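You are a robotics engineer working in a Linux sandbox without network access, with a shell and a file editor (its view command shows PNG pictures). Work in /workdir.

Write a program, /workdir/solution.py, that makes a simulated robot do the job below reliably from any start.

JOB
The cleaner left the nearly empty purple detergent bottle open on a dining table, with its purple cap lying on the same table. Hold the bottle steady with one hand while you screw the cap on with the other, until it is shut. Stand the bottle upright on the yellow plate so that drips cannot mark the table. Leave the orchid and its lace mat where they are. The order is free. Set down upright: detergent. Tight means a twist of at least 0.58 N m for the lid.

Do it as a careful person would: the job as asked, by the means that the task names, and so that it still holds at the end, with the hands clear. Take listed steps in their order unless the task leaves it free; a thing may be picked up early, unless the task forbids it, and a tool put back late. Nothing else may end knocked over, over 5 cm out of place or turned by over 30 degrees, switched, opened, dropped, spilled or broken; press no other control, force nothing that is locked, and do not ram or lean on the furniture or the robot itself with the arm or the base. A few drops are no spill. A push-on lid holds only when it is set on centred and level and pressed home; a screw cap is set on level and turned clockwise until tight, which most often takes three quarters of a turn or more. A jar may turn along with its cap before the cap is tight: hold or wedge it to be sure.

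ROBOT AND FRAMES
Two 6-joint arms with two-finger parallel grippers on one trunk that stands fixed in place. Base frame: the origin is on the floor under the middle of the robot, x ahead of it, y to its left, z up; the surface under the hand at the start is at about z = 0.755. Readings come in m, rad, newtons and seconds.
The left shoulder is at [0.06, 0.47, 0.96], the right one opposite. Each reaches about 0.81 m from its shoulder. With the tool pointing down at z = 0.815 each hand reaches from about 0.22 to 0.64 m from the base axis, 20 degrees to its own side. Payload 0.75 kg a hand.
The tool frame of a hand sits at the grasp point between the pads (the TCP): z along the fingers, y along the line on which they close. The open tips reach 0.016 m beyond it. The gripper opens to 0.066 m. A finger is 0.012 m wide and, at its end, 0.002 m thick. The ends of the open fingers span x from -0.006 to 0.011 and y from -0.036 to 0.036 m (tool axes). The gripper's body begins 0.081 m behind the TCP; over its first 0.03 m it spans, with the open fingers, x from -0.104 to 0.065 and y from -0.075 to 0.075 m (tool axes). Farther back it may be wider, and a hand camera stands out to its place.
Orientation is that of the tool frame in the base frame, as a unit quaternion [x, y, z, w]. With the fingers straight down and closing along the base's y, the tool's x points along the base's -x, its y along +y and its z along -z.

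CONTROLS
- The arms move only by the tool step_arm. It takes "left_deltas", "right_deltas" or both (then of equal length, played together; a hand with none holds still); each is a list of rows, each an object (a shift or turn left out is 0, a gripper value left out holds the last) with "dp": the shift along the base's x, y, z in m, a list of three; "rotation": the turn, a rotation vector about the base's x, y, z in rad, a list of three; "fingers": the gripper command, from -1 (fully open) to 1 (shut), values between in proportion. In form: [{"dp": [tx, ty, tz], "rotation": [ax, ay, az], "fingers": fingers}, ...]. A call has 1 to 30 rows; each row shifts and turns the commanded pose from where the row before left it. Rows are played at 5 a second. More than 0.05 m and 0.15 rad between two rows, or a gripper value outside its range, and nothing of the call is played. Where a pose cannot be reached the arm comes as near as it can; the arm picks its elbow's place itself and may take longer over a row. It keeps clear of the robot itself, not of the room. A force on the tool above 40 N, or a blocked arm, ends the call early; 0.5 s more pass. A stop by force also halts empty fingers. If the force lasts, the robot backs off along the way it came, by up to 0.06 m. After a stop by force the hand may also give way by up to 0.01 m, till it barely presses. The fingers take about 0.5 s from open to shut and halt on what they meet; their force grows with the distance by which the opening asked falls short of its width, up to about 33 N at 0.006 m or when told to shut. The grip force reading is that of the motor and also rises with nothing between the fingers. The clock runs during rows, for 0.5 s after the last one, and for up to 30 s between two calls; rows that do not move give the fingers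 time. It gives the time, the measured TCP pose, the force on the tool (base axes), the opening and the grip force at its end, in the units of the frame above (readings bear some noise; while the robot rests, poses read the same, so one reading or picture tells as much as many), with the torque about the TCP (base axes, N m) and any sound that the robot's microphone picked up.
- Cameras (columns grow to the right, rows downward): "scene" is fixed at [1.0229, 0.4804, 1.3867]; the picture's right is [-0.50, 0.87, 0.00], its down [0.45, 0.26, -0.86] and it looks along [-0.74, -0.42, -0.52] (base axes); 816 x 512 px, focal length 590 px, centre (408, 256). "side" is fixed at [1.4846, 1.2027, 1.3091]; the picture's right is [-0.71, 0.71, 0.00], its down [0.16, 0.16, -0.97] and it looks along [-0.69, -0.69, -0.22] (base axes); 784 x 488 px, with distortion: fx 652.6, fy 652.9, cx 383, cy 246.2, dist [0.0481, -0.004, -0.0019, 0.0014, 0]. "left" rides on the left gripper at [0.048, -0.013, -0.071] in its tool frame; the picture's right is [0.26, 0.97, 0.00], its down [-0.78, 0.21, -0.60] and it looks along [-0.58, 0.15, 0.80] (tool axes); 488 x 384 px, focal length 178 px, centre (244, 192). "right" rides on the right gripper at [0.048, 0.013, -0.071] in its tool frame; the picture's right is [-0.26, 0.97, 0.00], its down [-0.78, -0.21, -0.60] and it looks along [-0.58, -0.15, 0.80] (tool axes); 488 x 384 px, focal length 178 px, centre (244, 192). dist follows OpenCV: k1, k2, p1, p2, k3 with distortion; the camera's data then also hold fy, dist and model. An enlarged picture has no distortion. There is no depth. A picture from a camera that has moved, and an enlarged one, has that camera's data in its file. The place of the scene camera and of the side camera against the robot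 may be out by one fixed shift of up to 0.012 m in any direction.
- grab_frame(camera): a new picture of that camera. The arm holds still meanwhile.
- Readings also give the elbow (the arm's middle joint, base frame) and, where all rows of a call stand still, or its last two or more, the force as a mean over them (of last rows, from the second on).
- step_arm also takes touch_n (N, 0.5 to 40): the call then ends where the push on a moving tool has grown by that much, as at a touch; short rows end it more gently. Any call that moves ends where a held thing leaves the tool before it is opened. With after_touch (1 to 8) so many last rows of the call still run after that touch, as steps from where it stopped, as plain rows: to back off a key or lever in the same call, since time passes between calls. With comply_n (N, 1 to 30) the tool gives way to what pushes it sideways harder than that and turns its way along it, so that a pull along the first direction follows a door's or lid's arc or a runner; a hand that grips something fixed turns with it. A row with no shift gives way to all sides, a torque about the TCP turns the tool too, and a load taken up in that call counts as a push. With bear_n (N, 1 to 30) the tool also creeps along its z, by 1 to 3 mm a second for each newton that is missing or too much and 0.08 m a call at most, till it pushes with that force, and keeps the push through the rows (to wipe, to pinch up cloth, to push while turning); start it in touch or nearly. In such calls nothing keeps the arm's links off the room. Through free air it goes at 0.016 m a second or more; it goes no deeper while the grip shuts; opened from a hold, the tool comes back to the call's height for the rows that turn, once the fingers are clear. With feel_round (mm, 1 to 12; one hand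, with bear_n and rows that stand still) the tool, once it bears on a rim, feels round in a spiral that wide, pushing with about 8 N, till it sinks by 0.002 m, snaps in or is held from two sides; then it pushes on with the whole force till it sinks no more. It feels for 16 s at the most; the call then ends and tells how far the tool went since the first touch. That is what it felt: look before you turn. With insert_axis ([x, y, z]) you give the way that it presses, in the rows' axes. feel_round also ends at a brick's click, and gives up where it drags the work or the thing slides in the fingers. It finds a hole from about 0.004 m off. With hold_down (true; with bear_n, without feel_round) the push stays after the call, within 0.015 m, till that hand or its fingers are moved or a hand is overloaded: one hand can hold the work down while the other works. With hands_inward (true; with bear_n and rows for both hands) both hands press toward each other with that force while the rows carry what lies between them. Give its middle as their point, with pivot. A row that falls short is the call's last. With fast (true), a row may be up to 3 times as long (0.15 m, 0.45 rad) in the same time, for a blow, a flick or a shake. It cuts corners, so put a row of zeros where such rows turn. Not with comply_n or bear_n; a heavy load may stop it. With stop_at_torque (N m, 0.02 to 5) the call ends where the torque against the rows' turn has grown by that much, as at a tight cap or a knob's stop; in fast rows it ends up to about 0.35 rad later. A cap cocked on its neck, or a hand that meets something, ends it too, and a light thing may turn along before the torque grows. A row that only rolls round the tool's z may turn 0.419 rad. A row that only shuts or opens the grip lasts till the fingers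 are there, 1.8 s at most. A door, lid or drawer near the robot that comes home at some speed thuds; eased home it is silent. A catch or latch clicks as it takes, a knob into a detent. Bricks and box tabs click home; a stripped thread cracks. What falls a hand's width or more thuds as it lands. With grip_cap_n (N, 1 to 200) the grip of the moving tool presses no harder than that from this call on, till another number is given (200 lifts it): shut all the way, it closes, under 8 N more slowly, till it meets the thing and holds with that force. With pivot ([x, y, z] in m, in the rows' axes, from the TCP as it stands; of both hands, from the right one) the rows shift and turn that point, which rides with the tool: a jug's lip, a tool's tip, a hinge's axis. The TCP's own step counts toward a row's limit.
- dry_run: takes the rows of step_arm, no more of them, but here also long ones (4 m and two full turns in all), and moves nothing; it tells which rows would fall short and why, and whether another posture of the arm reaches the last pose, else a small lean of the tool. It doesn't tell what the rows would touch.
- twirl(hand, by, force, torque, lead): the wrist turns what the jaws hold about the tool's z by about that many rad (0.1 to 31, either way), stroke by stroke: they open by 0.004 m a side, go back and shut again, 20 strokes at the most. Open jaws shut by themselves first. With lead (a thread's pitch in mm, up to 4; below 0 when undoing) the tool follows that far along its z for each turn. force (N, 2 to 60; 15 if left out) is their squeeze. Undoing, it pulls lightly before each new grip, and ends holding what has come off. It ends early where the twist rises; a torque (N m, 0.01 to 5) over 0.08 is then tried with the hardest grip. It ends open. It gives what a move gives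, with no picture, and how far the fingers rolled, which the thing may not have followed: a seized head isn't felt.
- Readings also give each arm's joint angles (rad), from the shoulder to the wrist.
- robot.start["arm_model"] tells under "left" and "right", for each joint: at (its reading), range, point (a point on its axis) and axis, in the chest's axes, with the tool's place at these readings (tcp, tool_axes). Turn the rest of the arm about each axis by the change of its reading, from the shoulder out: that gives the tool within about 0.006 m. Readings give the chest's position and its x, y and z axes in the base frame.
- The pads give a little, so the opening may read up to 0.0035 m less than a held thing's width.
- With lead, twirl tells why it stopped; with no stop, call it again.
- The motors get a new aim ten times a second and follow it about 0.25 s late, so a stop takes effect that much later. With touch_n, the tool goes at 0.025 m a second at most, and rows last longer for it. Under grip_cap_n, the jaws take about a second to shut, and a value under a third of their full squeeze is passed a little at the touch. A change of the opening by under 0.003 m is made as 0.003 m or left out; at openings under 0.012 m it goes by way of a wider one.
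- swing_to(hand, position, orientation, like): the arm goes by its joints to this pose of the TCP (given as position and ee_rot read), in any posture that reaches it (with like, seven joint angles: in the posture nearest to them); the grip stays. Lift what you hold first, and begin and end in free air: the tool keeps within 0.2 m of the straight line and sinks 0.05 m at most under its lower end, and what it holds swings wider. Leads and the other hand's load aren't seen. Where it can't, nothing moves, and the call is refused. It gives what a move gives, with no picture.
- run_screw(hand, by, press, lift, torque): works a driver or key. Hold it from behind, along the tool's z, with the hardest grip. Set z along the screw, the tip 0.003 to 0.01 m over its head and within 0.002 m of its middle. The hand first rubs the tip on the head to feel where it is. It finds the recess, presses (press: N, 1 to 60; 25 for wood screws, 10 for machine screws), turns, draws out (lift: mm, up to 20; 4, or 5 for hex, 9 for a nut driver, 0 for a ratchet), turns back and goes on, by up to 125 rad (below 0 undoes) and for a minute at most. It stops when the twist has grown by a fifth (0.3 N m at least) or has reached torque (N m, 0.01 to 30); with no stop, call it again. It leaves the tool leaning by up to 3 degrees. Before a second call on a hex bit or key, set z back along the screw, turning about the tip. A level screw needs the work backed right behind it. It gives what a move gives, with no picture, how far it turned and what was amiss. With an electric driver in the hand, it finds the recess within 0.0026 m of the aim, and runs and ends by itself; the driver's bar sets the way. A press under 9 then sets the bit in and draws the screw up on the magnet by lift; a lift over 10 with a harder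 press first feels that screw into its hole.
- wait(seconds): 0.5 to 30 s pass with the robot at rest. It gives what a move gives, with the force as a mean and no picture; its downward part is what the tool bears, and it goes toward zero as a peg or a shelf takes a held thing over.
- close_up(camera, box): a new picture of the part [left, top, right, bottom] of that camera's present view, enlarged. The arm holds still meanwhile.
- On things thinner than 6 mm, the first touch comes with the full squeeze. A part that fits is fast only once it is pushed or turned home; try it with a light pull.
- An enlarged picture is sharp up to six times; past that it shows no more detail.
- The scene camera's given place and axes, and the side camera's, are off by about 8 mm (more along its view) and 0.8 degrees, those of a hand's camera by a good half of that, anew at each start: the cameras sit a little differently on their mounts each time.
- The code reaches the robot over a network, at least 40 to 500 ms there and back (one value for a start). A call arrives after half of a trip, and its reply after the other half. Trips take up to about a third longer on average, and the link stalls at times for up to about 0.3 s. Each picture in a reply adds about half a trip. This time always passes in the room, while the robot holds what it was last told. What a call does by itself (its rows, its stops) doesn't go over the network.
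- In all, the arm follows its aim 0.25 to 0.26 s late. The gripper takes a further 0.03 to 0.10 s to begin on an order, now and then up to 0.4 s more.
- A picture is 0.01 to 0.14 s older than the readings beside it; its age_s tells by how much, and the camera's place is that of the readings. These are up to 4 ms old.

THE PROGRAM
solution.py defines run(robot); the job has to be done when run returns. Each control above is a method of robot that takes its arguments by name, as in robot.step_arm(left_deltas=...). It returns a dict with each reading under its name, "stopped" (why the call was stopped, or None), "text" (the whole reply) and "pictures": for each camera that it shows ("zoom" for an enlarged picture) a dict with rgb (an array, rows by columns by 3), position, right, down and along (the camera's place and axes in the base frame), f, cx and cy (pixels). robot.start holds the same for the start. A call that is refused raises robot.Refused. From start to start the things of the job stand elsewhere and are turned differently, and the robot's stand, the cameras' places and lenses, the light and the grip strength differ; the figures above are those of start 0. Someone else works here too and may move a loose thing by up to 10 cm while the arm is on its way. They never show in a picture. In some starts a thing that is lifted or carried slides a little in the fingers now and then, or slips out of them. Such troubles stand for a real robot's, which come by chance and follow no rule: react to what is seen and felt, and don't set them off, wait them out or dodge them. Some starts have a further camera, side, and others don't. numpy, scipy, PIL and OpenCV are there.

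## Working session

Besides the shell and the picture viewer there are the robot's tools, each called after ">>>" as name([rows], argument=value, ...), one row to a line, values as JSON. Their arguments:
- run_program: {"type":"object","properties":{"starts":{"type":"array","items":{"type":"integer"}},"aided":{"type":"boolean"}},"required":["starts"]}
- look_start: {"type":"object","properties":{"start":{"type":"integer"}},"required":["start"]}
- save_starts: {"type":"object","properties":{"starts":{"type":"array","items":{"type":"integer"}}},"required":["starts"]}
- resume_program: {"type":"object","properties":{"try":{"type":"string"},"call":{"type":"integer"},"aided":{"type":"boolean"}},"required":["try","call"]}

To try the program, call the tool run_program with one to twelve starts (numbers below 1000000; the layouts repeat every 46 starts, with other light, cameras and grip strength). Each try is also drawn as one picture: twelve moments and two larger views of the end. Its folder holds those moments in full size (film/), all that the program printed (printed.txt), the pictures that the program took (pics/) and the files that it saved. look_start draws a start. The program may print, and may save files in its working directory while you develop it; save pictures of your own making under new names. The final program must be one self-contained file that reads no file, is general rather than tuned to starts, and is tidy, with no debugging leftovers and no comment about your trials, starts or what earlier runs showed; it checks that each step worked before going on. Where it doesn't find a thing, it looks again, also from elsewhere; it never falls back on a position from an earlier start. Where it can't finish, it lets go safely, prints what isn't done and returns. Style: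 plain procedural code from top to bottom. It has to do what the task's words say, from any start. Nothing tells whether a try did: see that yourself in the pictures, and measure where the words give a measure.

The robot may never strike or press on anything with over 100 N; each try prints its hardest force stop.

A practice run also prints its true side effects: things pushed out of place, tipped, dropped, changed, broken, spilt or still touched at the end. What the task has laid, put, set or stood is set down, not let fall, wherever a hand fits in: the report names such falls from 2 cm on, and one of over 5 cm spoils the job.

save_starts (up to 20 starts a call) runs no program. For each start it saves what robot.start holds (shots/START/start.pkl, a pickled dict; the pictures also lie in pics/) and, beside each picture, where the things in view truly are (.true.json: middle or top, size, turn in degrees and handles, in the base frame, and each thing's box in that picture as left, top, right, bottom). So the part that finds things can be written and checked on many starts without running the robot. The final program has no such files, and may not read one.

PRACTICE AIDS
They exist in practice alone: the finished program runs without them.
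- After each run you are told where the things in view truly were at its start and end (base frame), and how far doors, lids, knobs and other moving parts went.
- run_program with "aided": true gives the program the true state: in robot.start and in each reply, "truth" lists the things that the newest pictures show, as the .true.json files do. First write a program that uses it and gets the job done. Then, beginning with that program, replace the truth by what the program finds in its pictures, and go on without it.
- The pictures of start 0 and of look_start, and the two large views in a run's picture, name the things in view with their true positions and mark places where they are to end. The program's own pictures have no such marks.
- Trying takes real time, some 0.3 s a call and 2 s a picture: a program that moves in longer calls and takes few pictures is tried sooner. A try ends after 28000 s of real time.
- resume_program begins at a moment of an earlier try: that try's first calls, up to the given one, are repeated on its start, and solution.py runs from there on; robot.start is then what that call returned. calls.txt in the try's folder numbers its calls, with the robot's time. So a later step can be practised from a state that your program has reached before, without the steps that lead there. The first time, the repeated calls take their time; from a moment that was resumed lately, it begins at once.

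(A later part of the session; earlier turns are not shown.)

```bash
cd /workdir; cut -c1-260 runs/009_start0/dev.txt | grep -v '^      plate' | sed -n '/reach True/,$p'
```

```text
reach True True
   #18 step_arm left 4 [ 0.  0. 28.]   t 134.7 p [472.5 274.2 794.8] F [ -0.2   1.2 -10.1] M [-0.27, -0.29, 0.07] w 0.0568 32.8 
   #19 step_arm left 3 [ 8.4 -4.4 21.7]   t 136.0 p [480.7 270.4 815.7] F [ 1.7 -0.8 -8.8] M [-0.1, -0.19, 0.01] w 0.0568 33.1 
LOOK 4 run seen ['bottle', 'cap', 'plate'] sighted ['left', 'right', 'scene'] held ['cap'] ('s', ['92:0.68', '207:1.00', '36:0.78']) ('l', ['37:1.00', '153:0.99', '155:0.82']) ('r', ['93:0.99', '0:0.00', '0:0.00'])
     err ('l', array([ 2.3,  2.2,  2.1, -1.9,  0.1,  0.5])) ('r', array([12.5,  0.8, 16.4,  5.2,  2.9, -2. ]))
      bottle [372.8  92.3 754.9] yaw -97 lean 0.0 | true [373.  92. 869.] off [-0.1  0.3 -0.1] yaw -96.0 tilt 0 [0.755, 0.983]
      cap [483.3 271.3 786.8] yaw -0 lean 0.3 | true [481. 271. 806.] off [2.3 0.4 0.8] yaw -140.0 tilt 0 [0.786, 0.826]
   REL cap on neck [ 110.3  179.  -196.2] lean [-0.2  0.2] cap in hand [-1.2 -0.6 31. ] [0.2 0.1] tool lean [-0.1 -0. ]
   #23 step_arm left 30 [ -66.3 -111.8  216.5]   t 143.7 p [ 423.7  153.3 1048.3] F [-15.7  14.6  -9. ] M [-0.36, -0.21, -0.09] w 0.0568 32.8 
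   #24 step_arm left 7 [-36.2 -61.   -0.4]   t 145.8 p [ 387.4   93.1 1048.9] F [-15.2  19.   -9.4] M [-0.37, -0.16, -0.06] w 0.0568 32.5 
LOOK 5 close seen ['bottle', 'cap', 'plate'] sighted ['left', 'right', 'scene'] held ['cap'] ('s', ['158:0.73', '284:0.92', '42:0.74']) ('l', ['231:0.97', '194:0.97', '126:0.53']) ('r', ['89:1.00', '0:0.00', '0:0.00'])
     err ('l', array([ 1.4,  3.4,  2.6, -1.7,  1.1, -0.2])) ('r', array([13.6,  1.6, 16.5,  5.3,  2.7, -2. ]))
      bottle [374.3  93.4 755. ] yaw -97 lean 0.1 | true [373.  92. 869.] off [1.3 1.6 0. ] yaw -96.0 tilt 0 [0.755, 0.983]
      cap [ 389.7   95.  1020.6] yaw -1 lean 1.7 | true [ 388.   93. 1039.] off [1.2 2.4 1.6] yaw -141.0 tilt 2 [1.018, 1.061]
   REL cap on neck [15.4  1.5 37.6] lean [-1.4  1.3] cap in hand [-0.9 -0.5 30.8] [0.6 0.3] tool lean [-1.3  0.7]
LOOK 6 zoom seen ['bottle', 'cap', 'plate'] sighted ['left', 'right', 'scene'] held ['cap'] ('s', ['267:0.81', '0:0.00', '202:1.00']) ('l', ['231:0.97', '198:0.99', '129:0.53']) ('r', ['91:1.00', '0:0.00', '0:0.00'])
     err ('l', array([ 1.9,  3.7,  2.4, -1.8,  1.1, -0.1])) ('r', array([14. ,  1.6, 16.3,  5.4,  2.5, -2. ]))
      bottle [374.9  93.5 754.9] yaw -97 lean 0.1 | true [373.  92. 869.] off [ 1.8  1.6 -0.1] yaw -96.0 tilt 0 [0.755, 0.983]
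      cap [ 390.1   95.3 1020.5] yaw -1 lean 2.0 | true [ 388.   93. 1039.] off [1.6 2.8 1.5] yaw -141.0 tilt 2 [1.018, 1.061]
   #29 step_arm left 5 [ -9.3   2.2 -15.6]   t 149.0 p [ 379.6   94.2 1030.8] F [ 7.1 -8.4  6.8] M [0.3, 0.12, 0.03] w 0.0568 33.2 
   REL cap on neck [ 6.7  3.7 19.5] lean [ 0.3 -0.6] cap in hand [-0.9 -0.5 30.8] [0.6 0.3] tool lean [ 0.4 -1.2]
   #30 step_arm left 2 [-3.  -0.1 -3.5]   t 150.0 p [ 377.6   94.  1015.9] F [ 16.5 -19.1   7. ] M [0.41, 0.14, 0.0] w 0.0568 33.1 
   REL cap on neck [4.4 3.8 4.6] lean [ 0.9 -1.1] cap in hand [-0.9 -0.5 30.8] [0.6 0.3] tool lean [ 1.  -1.7]
   #31 step_arm left 3 [-2.5 -1.2  6.4]   t 151.3 p [ 375.6   91.3 1020. ] F [ 12.5 -15.1   2.4] M [0.12, -0.05, -0.02] w 0.0568 33.2 
   REL cap on neck [2.8 0.6 8.7] lean [ 0.2 -0.3] cap in hand [-0.9 -0.5 30.8] [0.6 0.3] tool lean [ 0.3 -0.9]
LOOK 7 close seen ['bottle', 'cap', 'plate'] sighted ['left', 'right', 'scene'] held ['cap'] ('s', ['160:0.82', '287:0.91', '39:0.77']) ('l', ['240:0.95', '208:0.97', '99:0.79']) ('r', ['90:0.98', '0:0.00', '0:0.00'])
     err ('l', array([ 1.2,  3.1,  2.3, -1.6,  1. ,  0. ])) ('r', array([13.9,  1.3, 16.2,  5.5,  2.4, -1.9]))
      bottle [374.7  93.3 755.1] yaw -97 lean 0.1 | true [373.  92. 869.] off [1.6 1.5 0.1] yaw -96.0 tilt 0 [0.755, 0.983]
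      cap [377.1  94.  991.3] yaw -0 lean 0.6 | true [ 376.   92. 1010.] off [1.1 1.8 1.3] yaw -140.0 tilt 1 [0.99, 1.031]
   REL cap on neck [2.5 0.5 8.6] lean [ 0.1 -0.5] cap in hand [-1.  -0.2 31. ] [0.5 0.2] tool lean [ 0.1 -0.9]
LOOK 8 zoom seen ['bottle', 'cap', 'plate'] sighted ['left', 'right', 'scene'] held ['cap'] ('s', ['270:0.92', '0:0.00', '232:0.86']) ('l', ['242:0.97', '211:0.97', '96:0.77']) ('r', ['92:0.99', '0:0.00', '0:0.00'])
     err ('l', array([ 1.1,  3.4,  2.5, -1.8,  1. ,  0.1])) ('r', array([14.2,  1.3, 16.1,  5.6,  2.3, -1.9]))
      bottle [375.   93.4 754.9] yaw -97 lean 0.2 | true [373.  92. 869.] off [ 1.8  1.6 -0.1] yaw -96.0 tilt 0 [0.755, 0.983]
      cap [377.2  94.3 991.5] yaw -0 lean 0.4 | true [ 376.   92. 1010.] off [1.2 2.1 1.5] yaw -140.0 tilt 1 [0.99, 1.031]
   #36 step_arm left 2 [-1.4  0.8 -1.6]   t 153.8 p [ 374.    92.7 1018.2] F [ 17.4 -19.3   5.7] M [0.37, 0.2, -0.01] w 0.0568 32.9 
   REL cap on neck [1.1 1.6 6.8] lean [-0.3  0.1] cap in hand [-1.  -0.2 31. ] [0.5 0.2] tool lean [-0.3 -0.3]
   #37 step_arm left 2 [-0.6 -1.3 -2.8]   t 154.9 p [ 372.9   92.4 1018.2] F [ 14.3 -16.6   6.8] M [0.39, 0.17, -0.02] w 0.0568 33.0 
   REL cap on neck [-0.1  1.2  6.8] lean [-0.   0.2] cap in hand [-1.  -0.2 31. ] [0.5 0.2] tool lean [ 0.  -0.2]
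   #38 step_arm left 2 [ 0.1 -1.3 -4.8]   t 155.9 p [ 372.    90.4 1015.4] F [ 12.6 -15.5   6. ] M [0.38, 0.2, -0.03] w 0.0568 33.1 
   REL cap on neck [-0.9 -0.9  4. ] lean [-0.3  0.5] cap in hand [-1.  -0.2 31. ] [0.5 0.2] tool lean [-0.2  0.1]
LOOK 9 close seen ['bottle', 'cap', 'plate'] sighted ['left', 'right', 'scene'] held ['cap'] ('s', ['157:0.76', '289:0.91', '33:0.64']) ('l', ['291:0.96', '208:0.95', '90:0.81']) ('r', ['88:1.00', '0:0.00', '0:0.00'])
     err ('l', array([ 0.9,  3.2,  1.9, -1.6,  0.9,  0.2])) ('r', array([13.6,  1. , 16. ,  5.7,  2.1, -1.8]))
      bottle [374.6  93.2 755.1] yaw -97 lean 0.2 | true [373.  92. 869.] off [1.4 1.5 0.1] yaw -96.0 tilt 0 [0.755, 0.983]
      cap [373.5  92.9 986.1] yaw -0 lean 0.5 | true [ 372.   91. 1005.] off [1.4 2.  1.1] yaw -140.0 tilt 0 [0.985, 1.026]
   REL cap on neck [-0.8 -0.7  3.6] lean [-0.3  0.3] cap in hand [-0.8 -0.  31.2] [0.3 0.2] tool lean [-0.4  0.1]
LOOK 10 zoom seen ['bottle', 'cap', 'plate'] sighted ['left', 'right', 'scene'] held ['cap'] ('s', ['267:0.93', '0:0.00', '231:0.85']) ('l', ['287:0.95', '209:0.97', '94:0.83']) ('r', ['91:0.99', '0:0.00', '0:0.00'])
     err ('l', array([ 1.2,  3.5,  2.2, -1.8,  0.8,  0.3])) ('r', array([14. ,  1.1, 15.6,  5.8,  1.9, -1.9]))
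      bottle [375.2  93.4 754.9] yaw -97 lean 0.2 | true [373.  92. 869.] off [ 1.9  1.6 -0.1] yaw -96.0 tilt 0 [0.755, 0.983]
      cap [373.8  93.2 986.5] yaw -0 lean 0.6 | true [ 372.   91. 1005.] off [1.7 2.4 1.5] yaw -140.0 tilt 0 [0.985, 1.026]
SAVE over after call 42
   #43 step_arm left 9 [  1.    0.5 -15.6] {'touch_n': 6}  t 159.1 p [ 372.5   89.9 1012.9] F [-1.3  0.3  0.1] M [-0.05, -0.19, 0.03] w 0.0568 32.9 STOP stopped in row 5 (left hand): the force on the tool changed by as much as was asked; the commanded pose now
      TEXT left joints allow a turn about the tool's z of: [2.967, -2.967] | stopped in row 5 (left hand): the force on the tool changed by as much as was asked; the commanded pose now lies on the row's line, as far along as the tool got
   REL cap on neck [-0.2 -1.4  1.1] lean [-0.5  0.7] cap in hand [-0.8 -0.  31.2] [0.3 0.2] tool lean [-0.6  0.4]
LOOK 11 close seen ['bottle', 'cap', 'plate'] sighted ['left', 'right', 'scene'] held ['cap'] ('s', ['152:0.82', '284:0.93', '32:0.56']) ('l', ['294:0.96', '204:0.97', '90:0.79']) ('r', ['90:0.99', '0:0.00', '0:0.00'])
     err ('l', array([ 0.8,  2.8,  1.8, -1.6,  0.8,  0.3])) ('r', array([13.4,  0.8, 15.8,  5.9,  1.9, -1.8]))
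      bottle [374.7  93.  755.1] yaw -97 lean 0.2 | true [373.  92. 869.] off [1.4 1.3 0.1] yaw -96.0 tilt 0 [0.755, 0.983]
      cap [373.9  91.7 983.4] yaw -0 lean 0.7 | true [ 373.   90. 1003.] off [0.7 1.9 0.4] yaw -140.0 tilt 1 [0.982, 1.023]
   REL cap on neck [-0.4 -1.7  1. ] lean [-0.5  0.6] cap in hand [-0.7 -0.3 31.2] [0.3 0.2] tool lean [-0.7  0.4]
LOOK 12 zoom seen ['bottle', 'cap', 'plate'] sighted ['left', 'right', 'scene'] held ['cap'] ('s', ['272:0.93', '0:0.00', '227:0.86']) ('l', ['297:0.96', '208:0.97', '91:0.81']) ('r', ['89:0.99', '0:0.00', '0:0.00'])
     err ('l', array([ 1. ,  3.2,  2.1, -1.7,  0.7,  0.4])) ('r', array([13.8,  1.1, 15.5,  5.9,  1.8, -1.8]))
      bottle [375.2  93.3 754.8] yaw -97 lean 0.2 | true [373.  92. 869.] off [ 1.8  1.5 -0.2] yaw -96.0 tilt 0 [0.755, 0.983]
      cap [374.   92.1 983.8] yaw -0 lean 1.0 | true [ 373.   90. 1003.] off [0.8 2.4 0.8] yaw -140.0 tilt 1 [0.982, 1.023]
SAVE in after call 47
```

```bash
cd /workdir && cat src/10_base.py src/20_vision.py
```

```text
"""Screw the cap on the detergent bottle and stand the bottle on the plate.

The bottle, the cap and the plate are found by fitting their outlines to the pictures. The same
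fit tells where each hand truly is, so every grasp is lined up by sight. All that is known about
the room is kept in one dict, w.
"""
from itertools import product

import cv2
import numpy as np
from scipy.ndimage import map_coordinates
from scipy.optimize import minimize
from scipy.spatial.transform import Rotation

HANDS = ("left", "right")
EYES = ("scene",) + HANDS
UP = np.array([0.0, 0.0, 1.0])
TABLE_Z = 0.755
AREA = ((0.2, 0.85), (-0.45, 0.6))          # where things are looked for (x and y)

# The things, in metres from the middle of their foot; the bottle's handle lies along its x.
NECK_FOOT, MOUTH_Z, NECK_TOP, NECK_WIDTH = 0.184, 0.198, 0.228, 0.052
HANDLE_AT, HANDLE_WIDTH = np.array([0.0594, 0.0, 0.117]), 0.023
CAP_TOP, CAP_WIDTH = 0.0395, 0.057
PLATE_RADIUS, PLATE_FLOOR = 0.1045, 0.004

# The arms.
ARM_LENGTH, HAND_LENGTH, OPENING = 0.6058, 0.2, 0.066
FINGERS_DOWN = np.diag([-1.0, 1.0, -1.0, 1.0])
FREE_PACE, CARRY_PACE, SLOW_PACE = 0.03, 0.012, 0.005           # metres a row
PAD, HOVER, LIFT = 0.01, 0.045, 0.028     # pads beyond the TCP; room before a grasp; carrying height
CAP_GRIP, NECK_GRIP = 0.021, 0.191        # heights at which the pads take hold
WORK_YAW = np.radians(-95)
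YAWS = np.radians(np.arange(0, 360, 15))
TRAVEL_Z = TABLE_Z + 0.28
WATCH = {"left": ((0.32, 0.27, 1.08), (0.47, 0.10, 0.80)),     # a hand's place and where it points
         "right": ((0.28, -0.21, 1.08), (0.46, 0.04, 0.80))}


# ---------------------------------------------------------------- geometry and shapes

def pose(place=(0, 0, 0), turn=(0, 0, 0)):
    T = np.eye(4)
    T[:3, :3] = Rotation.from_rotvec(turn).as_matrix()
    T[:3, 3] = place
    return T


def apply(T, points):
    return np.asarray(points) @ T[:3, :3].T + T[:3, 3]


def nudged(T, change):
    """T shifted by change[:3] and turned about its own origin by change[3:], in base axes."""
    out = pose(T[:3, 3] + change[:3], change[3:])
    out[:3, :3] = out[:3, :3] @ T[:3, :3]
    return out


def difference(T, origin):
    """The change with which nudged() takes origin to T."""
    turn = Rotation.from_matrix(T[:3, :3] @ origin[:3, :3].T).as_rotvec()
    return np.r_[T[:3, 3] - origin[:3, 3], turn]


def raised(T, height):
    return nudged(T, np.r_[0, 0, height, 0, 0, 0])


def standing(x, y, yaw=0.0, z=TABLE_Z):
    return pose((x, y, z), (0, 0, yaw))


def yaw_of(T):
    return np.arctan2(T[1, 0], T[0, 0])


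def lean_of(T):
    return np.arccos(np.clip(T[2, 2], -1, 1))


def wrap(angle):
    return (angle + np.pi) % (2 * np.pi) - np.pi


def gap(a, b):
    """Level distance between two poses."""
    return np.linalg.norm(a[:2, 3] - b[:2, 3])


def section(z, back, front, half_width, power=2.0, cut=1.0):
    """A level ring of points on a rounded box, cut off at x = cut."""
    angle = np.arange(48) * np.pi / 24
    c, s = np.cos(angle), np.sin(angle)
    r = (abs(c) ** power + abs(s) ** power) ** (-1 / power)
    x = np.minimum((back + front) / 2 + (front - back) / 2 * r * c, cut)
    return np.c_[x, half_width * r * s, np.full(48, z)]


def lathe(*profile):
    return np.array([section(z, -r, r, r) for z, r in profile])


def tube(path, radius):
    way = np.gradient(np.array(path), axis=0)
    way /= np.linalg.norm(way, axis=1)[:, None]
    c, s, _ = section(0, -radius, radius, radius).T
    return np.array([np.c_[x + c * dz, s, z - c * dx] for (x, z), (dx, dz) in zip(path, way)])


def frustum(*levels):
    """Rectangles (z, x0, x1, y0, y1) stacked along z."""
    return np.array([[(x0, y0, z), (x1, y0, z), (x1, y1, z), (x0, y1, z)]
                     for z, x0, x1, y0, y1 in levels])


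def finger_pair(width, *levels):
    """Both fingers at this opening; y of the levels counts outward from the fingertip's pad."""
    one = frustum(*levels) + (0, width / 2, 0)
    return [one, one * (1, -1, 1)]


# A shape is a list of stacks of rings; each two rings in a row span a convex piece.
SHAPES = {
    "bottle": [
        np.array([section(*row) for row in (
            (0.0010, -0.0680, 0.0680, 0.0355, 3.0),
            (0.0040, -0.0730, 0.0730, 0.0406, 3.0),
            (0.0100, -0.0748, 0.0748, 0.0424, 3.0),
            (0.0805, -0.0748, 0.0748, 0.0424, 3.0),
            (0.0820, -0.0748, 0.0748, 0.0424, 3.0, 0.0708),
            (0.1010, -0.0748, 0.0748, 0.0424, 3.0, 0.0178),
            (0.1337, -0.0748, 0.0748, 0.0424, 3.0, 0.0178),
            (0.1470, -0.0687, 0.0687, 0.0388, 2.9, 0.0178),
            (0.1550, -0.0600, 0.0600, 0.0334, 2.7, 0.0178),
            (0.1620, -0.0515, 0.0296, 0.0304, 2.6),
            (0.1700, -0.0375, 0.0310, 0.0330, 2.6),
            (0.1780, -0.0311, 0.0307, 0.0304, 2.2),
            (0.1850, -0.0267, 0.0265, 0.0266, 2.0),
            (MOUTH_Z, -0.0259, 0.0259, 0.0259, 2.0))]),
        tube([(0.0594, 0.076), (0.0594, 0.125), (0.0594, 0.135), (0.0546, 0.1453),
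              (0.0488, 0.1505), (0.02, 0.160)], HANDLE_WIDTH / 2)],
    "cap": [lathe((0, 0.0288), (CAP_TOP - 0.0018, 0.0281), (CAP_TOP - 0.0005, 0.0276),
                  (CAP_TOP, 0.0263))],
    "plate": [lathe((0, 0.06), (0.013, PLATE_RADIUS), (0.0145, PLATE_RADIUS))],
}
MOUTH = [lathe((MOUTH_Z - 0.0001, 0.0259), (MOUTH_Z, 0.0259))]
FINGER_TIP = ((0.016, -0.0017, 0.0081, 0.0, 0.0017), (-0.014, -0.0126, 0.0141, 0.003, 0.015))
FINGER_WHOLE = ((0.017, -0.003, 0.0095, -0.001, 0.003), (-0.03, -0.02, 0.02, 0.003, 0.024),
                (-0.05, -0.028, 0.03, -0.004, 0.034))
HAND_BODY = [frustum((-0.05, -0.03, 0.03, -0.07, 0.07), (-0.125, -0.04, 0.065, -0.075, 0.075)),
             frustum((-0.081, -0.104, 0.0, -0.04, 0.04), (-0.145, -0.104, 0.0, -0.04, 0.04)),
             frustum((-0.11, -0.04, 0.04, -0.04, 0.04), (-0.24, -0.04, 0.04, -0.04, 0.04))]

HAND_BOXES = np.array([((-0.007, -0.037, -0.01), (0.012, 0.037, 0.016)),
                       ((-0.022, -0.057, -0.05), (0.022, 0.057, -0.01)),
                       ((-0.035, -0.072, -0.081), (0.065, 0.072, -0.05)),
                       ((-0.104, -0.075, -0.145), (0.065, 0.075, -0.081)),
                       ((-0.04, -0.04, -0.24), (0.04, 0.04, -0.145))])
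HAND_CORNERS = np.array([(x, y, z) for box in HAND_BOXES
                         for x in box[:, 0] for y in box[:, 1] for z in box[:, 2]])

# ---------------------------------------------------------------- pictures

def reported_camera(picture):
    T = pose(picture["position"])
    axes = np.c_[picture["right"], picture["down"], picture["along"]]
    T[:3, :3] = Rotation.from_matrix(axes).as_matrix()
    return T


def read_tool(w, hand):
    return pose(w["now"][hand + "_position"],
                Rotation.from_quat(w["now"][hand + "_ee_rot"]).as_rotvec())


def true_tool(w, hand):
    return nudged(read_tool(w, hand), w["error"][hand])


def camera_of(w, view):
    """The camera's true pose: that of its carrier (a hand, or itself) put right, then its mount."""
    return nudged(view["carrier"], w["error"][view["eye"]]) @ w["mount"][view["eye"]]


def project(view, points):
    """Pixels of points that are given in the camera's frame."""
    return points[..., :2] / np.maximum(points[..., 2:], 0.005) * view["f"] + view["centre"]


def on_level(w, view, pixel, z):
    """Where the ray through a pixel meets the height z."""
    camera = camera_of(w, view)
    ray = camera[:3, :3] @ np.r_[(pixel - view["centre"]) / view["f"], 1]
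    return camera[:3, 3] + ray * (z - camera[2, 3]) / min(ray[2], -0.05)


def sample(image, pixels):
    return map_coordinates(image, [pixels[..., 1], pixels[..., 0]], order=1, mode="nearest")


def draw(view, shape, T):
    """Silhouette of a shape at pose T in the camera's frame, and the edges of its pieces."""
    mask = np.zeros(view["rgb"].shape[:2], np.uint8)
    starts, ends = [np.zeros((0, 3))], [np.zeros((0, 3))]
    for stack in shape:
        seen = apply(T, stack)
        pixels = project(view, seen).astype(np.float32)
        for k in range(len(stack) - 1):
            if seen[k:k + 2, :, 2].min() > 0.005:
                piece = pixels[k:k + 2].reshape(-1, 2)
                hull = cv2.convexHull(piece, returnPoints=False)[:, 0]
                cv2.fillConvexPoly(mask, np.round(piece[hull] * 16).astype(np.int32), 1, shift=4)
                starts.append(stack[k:k + 2].reshape(-1, 3)[hull])
                ends.append(np.roll(starts[-1], -1, axis=0))
    return mask, np.concatenate(starts), np.concatenate(ends)


def outline(view, shape, T, spacing=3.0):
    """Points of a shape along its silhouette, their pixels and outward normals, and the mask."""
    mask, a, b = draw(view, shape, T)
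    start = project(view, apply(T, a))
    along = project(view, apply(T, b)) - start
    length = np.linalg.norm(along, axis=1)
    total = np.r_[0, np.cumsum(length)]
    at = np.arange(0.3, total[-1], spacing)
    k = np.searchsorted(total, at) - 1
    points = a[k] + ((at - total[k]) / length[k])[:, None] * (b - a)[k]
    normals = np.c_[along[k, 1], -along[k, 0]] / length[k, None]
    pixels = project(view, apply(T, points))
    keep = np.all((pixels > 6) & (pixels < np.array(mask.shape[::-1]) - 7), axis=1)
    keep &= sample(mask, np.round(pixels + 1.6 * normals)) == 0
    return points[keep], pixels[keep], normals[keep], mask


def arm_shape(w, hand):
    """Rough solids round a hand and its forearm, in the tool's frame."""
    elbow = apply(np.linalg.inv(true_tool(w, hand)), w["now"][hand + "_elbow"])
    cube = frustum((-0.03, -0.03, 0.03, -0.03, 0.03), (0.03, -0.03, 0.03, -0.03, 0.03))
    cube = cube.reshape(-1, 3)
    forearm = np.array([cube + (0, 0, -HAND_LENGTH), cube + elbow])
    return HAND_BODY + [forearm] + finger_pair(w["now"][hand + "_width"], *FINGER_WHOLE)


def make_view(w, eye, picture):
    """A picture with its camera, its purple and yellow parts, and the parts the robot hides."""
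    rgb = picture["rgb"]
    centre = np.array([picture["cx"], picture["cy"]]) - 0.5
    if picture.get("dist") is not None:
        lens = np.array([[picture["f"], 0, centre[0]], [0, picture["f"], centre[1]], [0, 0, 1]])
        rgb = cv2.undistort(rgb, lens, np.array(picture["dist"], float))
    rgb = rgb.astype(np.float32)
    r, g, b = cv2.split(cv2.GaussianBlur(rgb, (0, 0), 0.8))
    purple = np.minimum(b - g, np.minimum(2.2 * (r - g) + 4, 3 * (b - r) + 12)) / (b + 25)
    yellow = (np.minimum(r, g) - b) / (g + 60 - 5 * np.maximum(g - 215, 0))    # glare pales it
    view = {"eye": eye, "rgb": rgb, "f": picture["f"], "centre": centre,
            "carrier": reported_camera(picture) @ np.linalg.inv(w["told_mount"][eye]),
            "colour": {"bottle": purple, "cap": purple, "plate": yellow}}
    hidden = np.zeros(rgb.shape[:2], np.uint8)
    for hand in HANDS:
        if hand == eye:
            fingers = finger_pair(w["now"][hand + "_width"], *FINGER_WHOLE)
            hidden |= draw(view, fingers, np.linalg.inv(w["mount"][hand]))[0]
        else:
            T = np.linalg.inv(camera_of(w, view)) @ true_tool(w, hand)
            hidden |= draw(view, arm_shape(w, hand), T)[0]
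    view["hidden"] = hidden
    if "plate" in w["thing"]:                   # over the plate, purple mirrors it and looks brown
        disc = draw(view, SHAPES["plate"], np.linalg.inv(camera_of(w, view)) @ w["thing"]["plate"])[0]
        spots, disc = cv2.findNonZero(disc & (yellow > 0.18)), np.zeros_like(disc)
        if spots is not None:
            cv2.fillConvexPoly(disc, cv2.convexHull(spots), 1)
        purple[(disc > hidden) & (yellow < 0.2) & (g < 0.9 * r)] = 0.3
    return view


def photograph(w, eye):
    return w["robot"].grab_frame(camera=eye)["pictures"][eye]


def enlarge(w, view, point, radius):
    """A new view from the same camera, enlarged round a point; None if that is out of sight."""
    seen = apply(np.linalg.inv(camera_of(w, view)), point)
    middle, room = project(view, seen), radius * view["f"] / max(seen[2], 0.05)
    size = view["rgb"].shape[1::-1]
    low, high = np.clip(middle - room, 0, size), np.clip(middle + room, 0, size)
    if np.any(high - low < room):
        return None
    reply = w["robot"].close_up(camera=view["eye"], box=[int(v) for v in (*low, *high)])
    return make_view(w, view["eye"], reply["pictures"]["zoom"])


def calibrate_mount(w, hand, views):
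    """Find where a hand's camera sits from the fingertips' edges; returns their contrast."""
    told = w["told_mount"][hand]
    tips = finger_pair(w["now"][hand + "_width"], *FINGER_TIP)
    traced = []
    for view in views:
        points, _, normals, _ = outline(view, tips, np.linalg.inv(told), 1.5)
        keep = points[:, 2] > FINGER_TIP[1][0] + 0.001
        traced.append((view, points[keep], normals[keep], np.log(view["rgb"].max(axis=2) + 15)))

    def contrast(shifts, greys, reach):
        total = 0
        for (view, points, normals, _), grey in zip(traced, greys):
            pixels = project(view, (points - told[:3, 3] - shifts[:, None]) @ told[:3, :3])
            step = sample(grey, pixels + reach * normals) - sample(grey, pixels - reach * normals)
            total = total + np.tanh(step / 0.3).mean(axis=1)
        return total / len(views)

    blurred = [cv2.GaussianBlur(t[3], (0, 0), 1.2) for t in traced]
    grid = np.mgrid[-15:16:1.5, -15:16:1.5, -14:15:2].reshape(3, -1).T / 1000
    shift = grid[contrast(grid, blurred, 2.0).argmax()]
    for greys, reach in ((blurred, 1.5), ([t[3] for t in traced], 0.6)):
        best = minimize(lambda s: -contrast(s[None], greys, reach)[0], shift, method="Nelder-Mead",
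                        options={"initial_simplex": shift + np.r_[[[0, 0, 0]], np.eye(3)] * 0.0007,
                                 "xatol": 2e-5})
        shift = best.x
    w["mount"][hand] = pose(shift) @ told
    return contrast(shift[None], blurred, 2.0)[0]


# ---------------------------------------------------------------- fitting outlines

def find_edges(view, part, pixels, normals, reach):
    """Distance along each normal to the nearest edge of a part, and where there is one."""
    steps = np.arange(-reach - 4, reach + 4.01, 0.5)
    line = pixels[:, None] + steps[:, None] * normals[:, None]
    if part == "mouth":                         # dark inside, light outside
        shade = np.log(sample(view["rgb"][..., 2], line) + 15)
        low, high = shade.min(axis=1, keepdims=True), shade.max(axis=1, keepdims=True)
        inside = (shade < (low + high) / 2) & (high - low > 0.5)
    else:
        inside = sample(view["colour"][part], line) > 0.18
    count = np.cumsum(np.c_[np.zeros(len(pixels)), inside], axis=1)
    k = np.arange(8, len(steps) - 8)
    is_edge = (count[:, k] - count[:, k - 6] == 6) & (count[:, k + 6] == count[:, k])
    rough = steps[k[np.where(is_edge, abs(steps[k]), np.inf).argmin(axis=1)]]
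    across = rough[:, None] + np.arange(-5, 4.01, 0.5)
    line = pixels[:, None] + across[..., None] * normals[:, None]
    colours = np.stack([sample(view["rgb"][..., c], line) for c in range(3)], axis=-1)
    outer = colours[:, -3:].mean(axis=1, keepdims=True)
    change = colours[:, :3].mean(axis=1, keepdims=True) - outer
    share = ((colours - outer) * change).sum(axis=-1) / ((change ** 2).sum(axis=-1) + 1e-6)
    return across[:, 0] - 0.25 + 0.5 * np.clip(share, 0, 1).sum(axis=1), is_edge.any(axis=1)


def visible_outlines(w, view, names):
    """Yields thing, part, points (in the thing's frame), pixels and normals of what can show."""
    to_camera = np.linalg.inv(camera_of(w, view))
    drawn = {n: outline(view, SHAPES[n], to_camera @ T) for n, T in w["thing"].items()}
    for name in names:
        blocked = view["hidden"].copy()
        for other in drawn:
            if other not in (name, "plate"):
                blocked |= drawn[other][3]
        parts = {name: drawn[name]}
        eye = np.linalg.inv(to_camera @ w["thing"][name])[:3, 3]
        if name == "bottle" and eye[2] > MOUTH_Z + 0.3 * np.linalg.norm(eye[:2]):
            parts["mouth"] = outline(view, MOUTH, to_camera @ w["thing"][name])
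        for part, (points, pixels, normals, _) in parts.items():
            keep = (sample(blocked, pixels + 3 * normals) == 0) & (sample(blocked, pixels - 2 * normals) == 0)
            if part == "bottle":                # the white label makes no purple edge
                keep &= (points[:, 2] > 0.072) | (abs(points[:, 0]) > 0.062)
            if part == "mouth":                 # only its near lip stands out
                keep &= points[:, :2] @ eye[:2] > 0.005 * np.linalg.norm(eye[:2])
            if keep.sum() >= 10:
                yield name, part, points[keep], pixels[keep], normals[keep]


def match_outlines(w, view, names, reach):
    """Yields thing, points, normals, how far off the edges lie, where there are any, and pixel size."""
    to_camera = np.linalg.inv(camera_of(w, view))
    for name, part, points, pixels, normals in visible_outlines(w, view, names):
        size = apply(to_camera @ w["thing"][name], points)[:, 2].mean() / view["f"]
        off, found = find_edges(view, part, pixels, normals, np.clip(reach / size, 2.5, 60))
        found &= sample(view["hidden"], pixels + (off[:, None] + 2) * normals) == 0
        yield name, points, normals, off, found, size


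def agreement(w, view, name, tolerance=0.0015):
    """How many points of a thing's outline are in view, and the share that lies on an edge."""
    hits = [found & (abs(off) < max(1.0, tolerance / size))
            for *_, off, found, size in match_outlines(w, view, [name], tolerance + 0.001)]
    hits = np.concatenate(hits + [[]])
    return len(hits), hits.sum() / max(len(hits), 1)


def fit(w, views, doubts, reaches=(0.012, 0.008, 0.005, 0.003, 0.002, 0.0015), afresh=False):
    """Refine the poses of things and the errors of cameras so that the outlines fit the views.

    doubts gives, for each thing and each camera that may change, six standard deviations about
    the present value (afresh: about no error); a held thing also moves with its hand. reaches
    tells how far from the outlines each round looks for edges.
    """
    names = [n for n in doubts if n in SHAPES]
    slot = {key: slice(6 * k, 6 * k + 6) for k, key in enumerate(doubts)}
    things = dict(w["thing"])
    errors = {eye: error * (not afresh) for eye, error in w["error"].items()}
    stiffness = np.concatenate([doubts[key] for key in doubts]) ** -2.0
    change = np.concatenate([np.zeros(6) if key in SHAPES else w["error"][key] - errors[key]
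                             for key in doubts])
    for reach in reaches:
        normal, pull = np.diag(stiffness), -stiffness * change
        for view in views:
            camera = camera_of(w, view)
            for name, points, normals, off, found, size in match_outlines(w, view, names, reach):
                rough = np.where((name == "bottle") & (points[:, 2] < NECK_FOOT), 0.001, 0.00025)
                noise = np.hypot(0.5, rough / size)
                weight = (1 + (off / np.maximum(noise, 0.4 * reach / size)) ** 2) ** -2 / noise ** 2
                weight *= found * min(0.3, 40 / len(off))
                points = apply(w["thing"][name], points)
                seen = apply(np.linalg.inv(camera), points)
                slope = np.c_[normals, -(normals * seen[:, :2]).sum(axis=1) / seen[:, 2]]
                slope = (slope * view["f"] / seen[:, 2:]) @ camera[:3, :3].T
                movers = [(name, 1, w["thing"][name]),
                          (view["eye"], -1, nudged(view["carrier"], w["error"][view["eye"]]))]
                if name in w["held"]:
                    movers.append((w["held"][name][0], 1, true_tool(w, w["held"][name][0])))
                rows = np.zeros((len(off), len(change)))
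                for key, sign, T in movers:
                    if key in slot:
                        rows[:, slot[key]] += sign * np.c_[slope, np.cross(points - T[:3, 3], slope)]
                normal += rows.T @ (weight[:, None] * rows)
                pull += rows.T @ (weight * off)
        change += np.linalg.solve(normal, pull)
        w["error"] = {eye: errors[eye] + change[slot[eye]] if eye in slot else w["error"][eye] for eye in EYES}
        things.update({name: true_tool(w, hand) @ grip for name, (hand, grip) in w["held"].items()})
        w["thing"] = {n: nudged(T, change[slot[n]]) if n in slot else T for n, T in things.items()}
    for name, (hand, _) in w["held"].items():
        w["held"][name] = hand, np.linalg.inv(true_tool(w, hand)) @ w["thing"][name]


def doubt(shift, lean, turn=None, height=None):
    return np.array([shift, shift, shift if height is None else height,
                     lean, lean, lean if turn is None else turn])


ON_TABLE = doubt(0.02, 0.001, 0.3, 0.0003)
AS_FOUND = doubt(0.002, 0.002, 0.03, 0.0005)
IN_HAND = doubt(0.0007, 0.01)


# ---------------------------------------------------------------- searching

def evidence(w, view, name):
    """Per pixel: 1 for the thing's colour, -1 for another one, 0 where nothing can be told."""
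    out = np.where(view["colour"][name] > 0.18, 1, -1).astype(np.float32)
    to_camera = np.linalg.inv(camera_of(w, view))
    if name != "bottle" and "bottle" in w["thing"]:
        mask = draw(view, SHAPES["bottle"], to_camera @ w["thing"]["bottle"])[0]
        out[cv2.dilate(mask, np.ones((7, 7))) > 0] = 0
    out[(view["hidden"] > 0) & (out < 0)] = 0
    return out


def search(w, view, name, guess):
    """Slide a thing's silhouette over a view: the best pose on the table, and its score (to 1)."""
    small = cv2.resize(evidence(w, view, name), None, fx=0.5, fy=0.5, interpolation=cv2.INTER_AREA)
    to_camera = np.linalg.inv(camera_of(w, view))
    height = SHAPES[name][0][..., 2].max() / 2
    rows, columns = np.indices(small.shape)
    rays = np.dstack([(np.dstack([columns, rows]) * 2 + 0.5 - view["centre"]) / view["f"],
                      np.ones(small.shape)]) @ to_camera[:3, :3]
    eye = camera_of(w, view)[:3, 3]
    spots = eye + rays * (TABLE_Z + height - eye[2]) / np.minimum(rays[..., 2:], -0.01)
    allowed = np.all((spots[..., :2] > np.array(AREA)[:, 0]) & (spots[..., :2] < np.array(AREA)[:, 1]), axis=2)
    T, score = guess, 0.0
    for _ in range(2):
        middle = apply(T, (0, 0, height) if T[2, 2] > 0.5 else (0, 0, CAP_TOP / 2))
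        canvas = dict(view, centre=view["centre"] - project(view, apply(to_camera, middle))
                      + np.array(view["rgb"].shape[1::-1]) // 4 * 2 + 0.5)
        mask = draw(canvas, SHAPES[name], to_camera @ T)[0].astype(np.float32)
        mask = cv2.resize(mask, small.shape[::-1], interpolation=cv2.INTER_AREA)
        if mask.sum() < 4:
            return guess, 0.0
        scores = cv2.filter2D(small, -1, mask / mask.sum(), borderType=cv2.BORDER_CONSTANT)
        rim = cv2.dilate(mask, np.ones((7, 7))) - mask
        scores -= cv2.filter2D(np.maximum(small, 0), -1, rim / mask.sum(), borderType=cv2.BORDER_CONSTANT)
        best = np.unravel_index(np.where(allowed, scores, -2).argmax(), small.shape)
        T, score = nudged(T, np.r_[spots[best][:2] - middle[:2], 0, 0, 0, 0]), scores[best]
    return T, score


def aim_camera(w, view, names):
    """Find a hand's orientation error roughly, by turning the things' outlines onto their colours."""
    turns = np.radians(np.mgrid[-12:13:1.5, -12:13:1.5, -8:9:2].reshape(3, -1).T)
    tool = nudged(view["carrier"], w["error"][view["eye"]])
    total = np.zeros(len(turns))
    for name, part, points, _, normals in visible_outlines(w, view, names):
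        if part != name:
            continue
        colour = cv2.GaussianBlur((view["colour"][name] > 0.18).astype(np.float32), (0, 0), 2)
        offsets = apply(w["thing"][name], points) - tool[:3, 3]
        turned = np.einsum("pi,kij->kpj", offsets, Rotation.from_rotvec(turns).as_matrix())
        pixels = project(view, apply(np.linalg.inv(w["mount"][view["eye"]]), turned @ tool[:3, :3]))
        total += (sample(colour, pixels - 3 * normals) - sample(colour, pixels + 3 * normals)).sum(axis=1)
    best = (total * np.exp(-(turns ** 2).sum(axis=1) / 0.3)).argmax()
    if total[best] > 8:
        w["error"][view["eye"]] = w["error"][view["eye"]] + np.r_[0, 0, 0, turns[best]]
```

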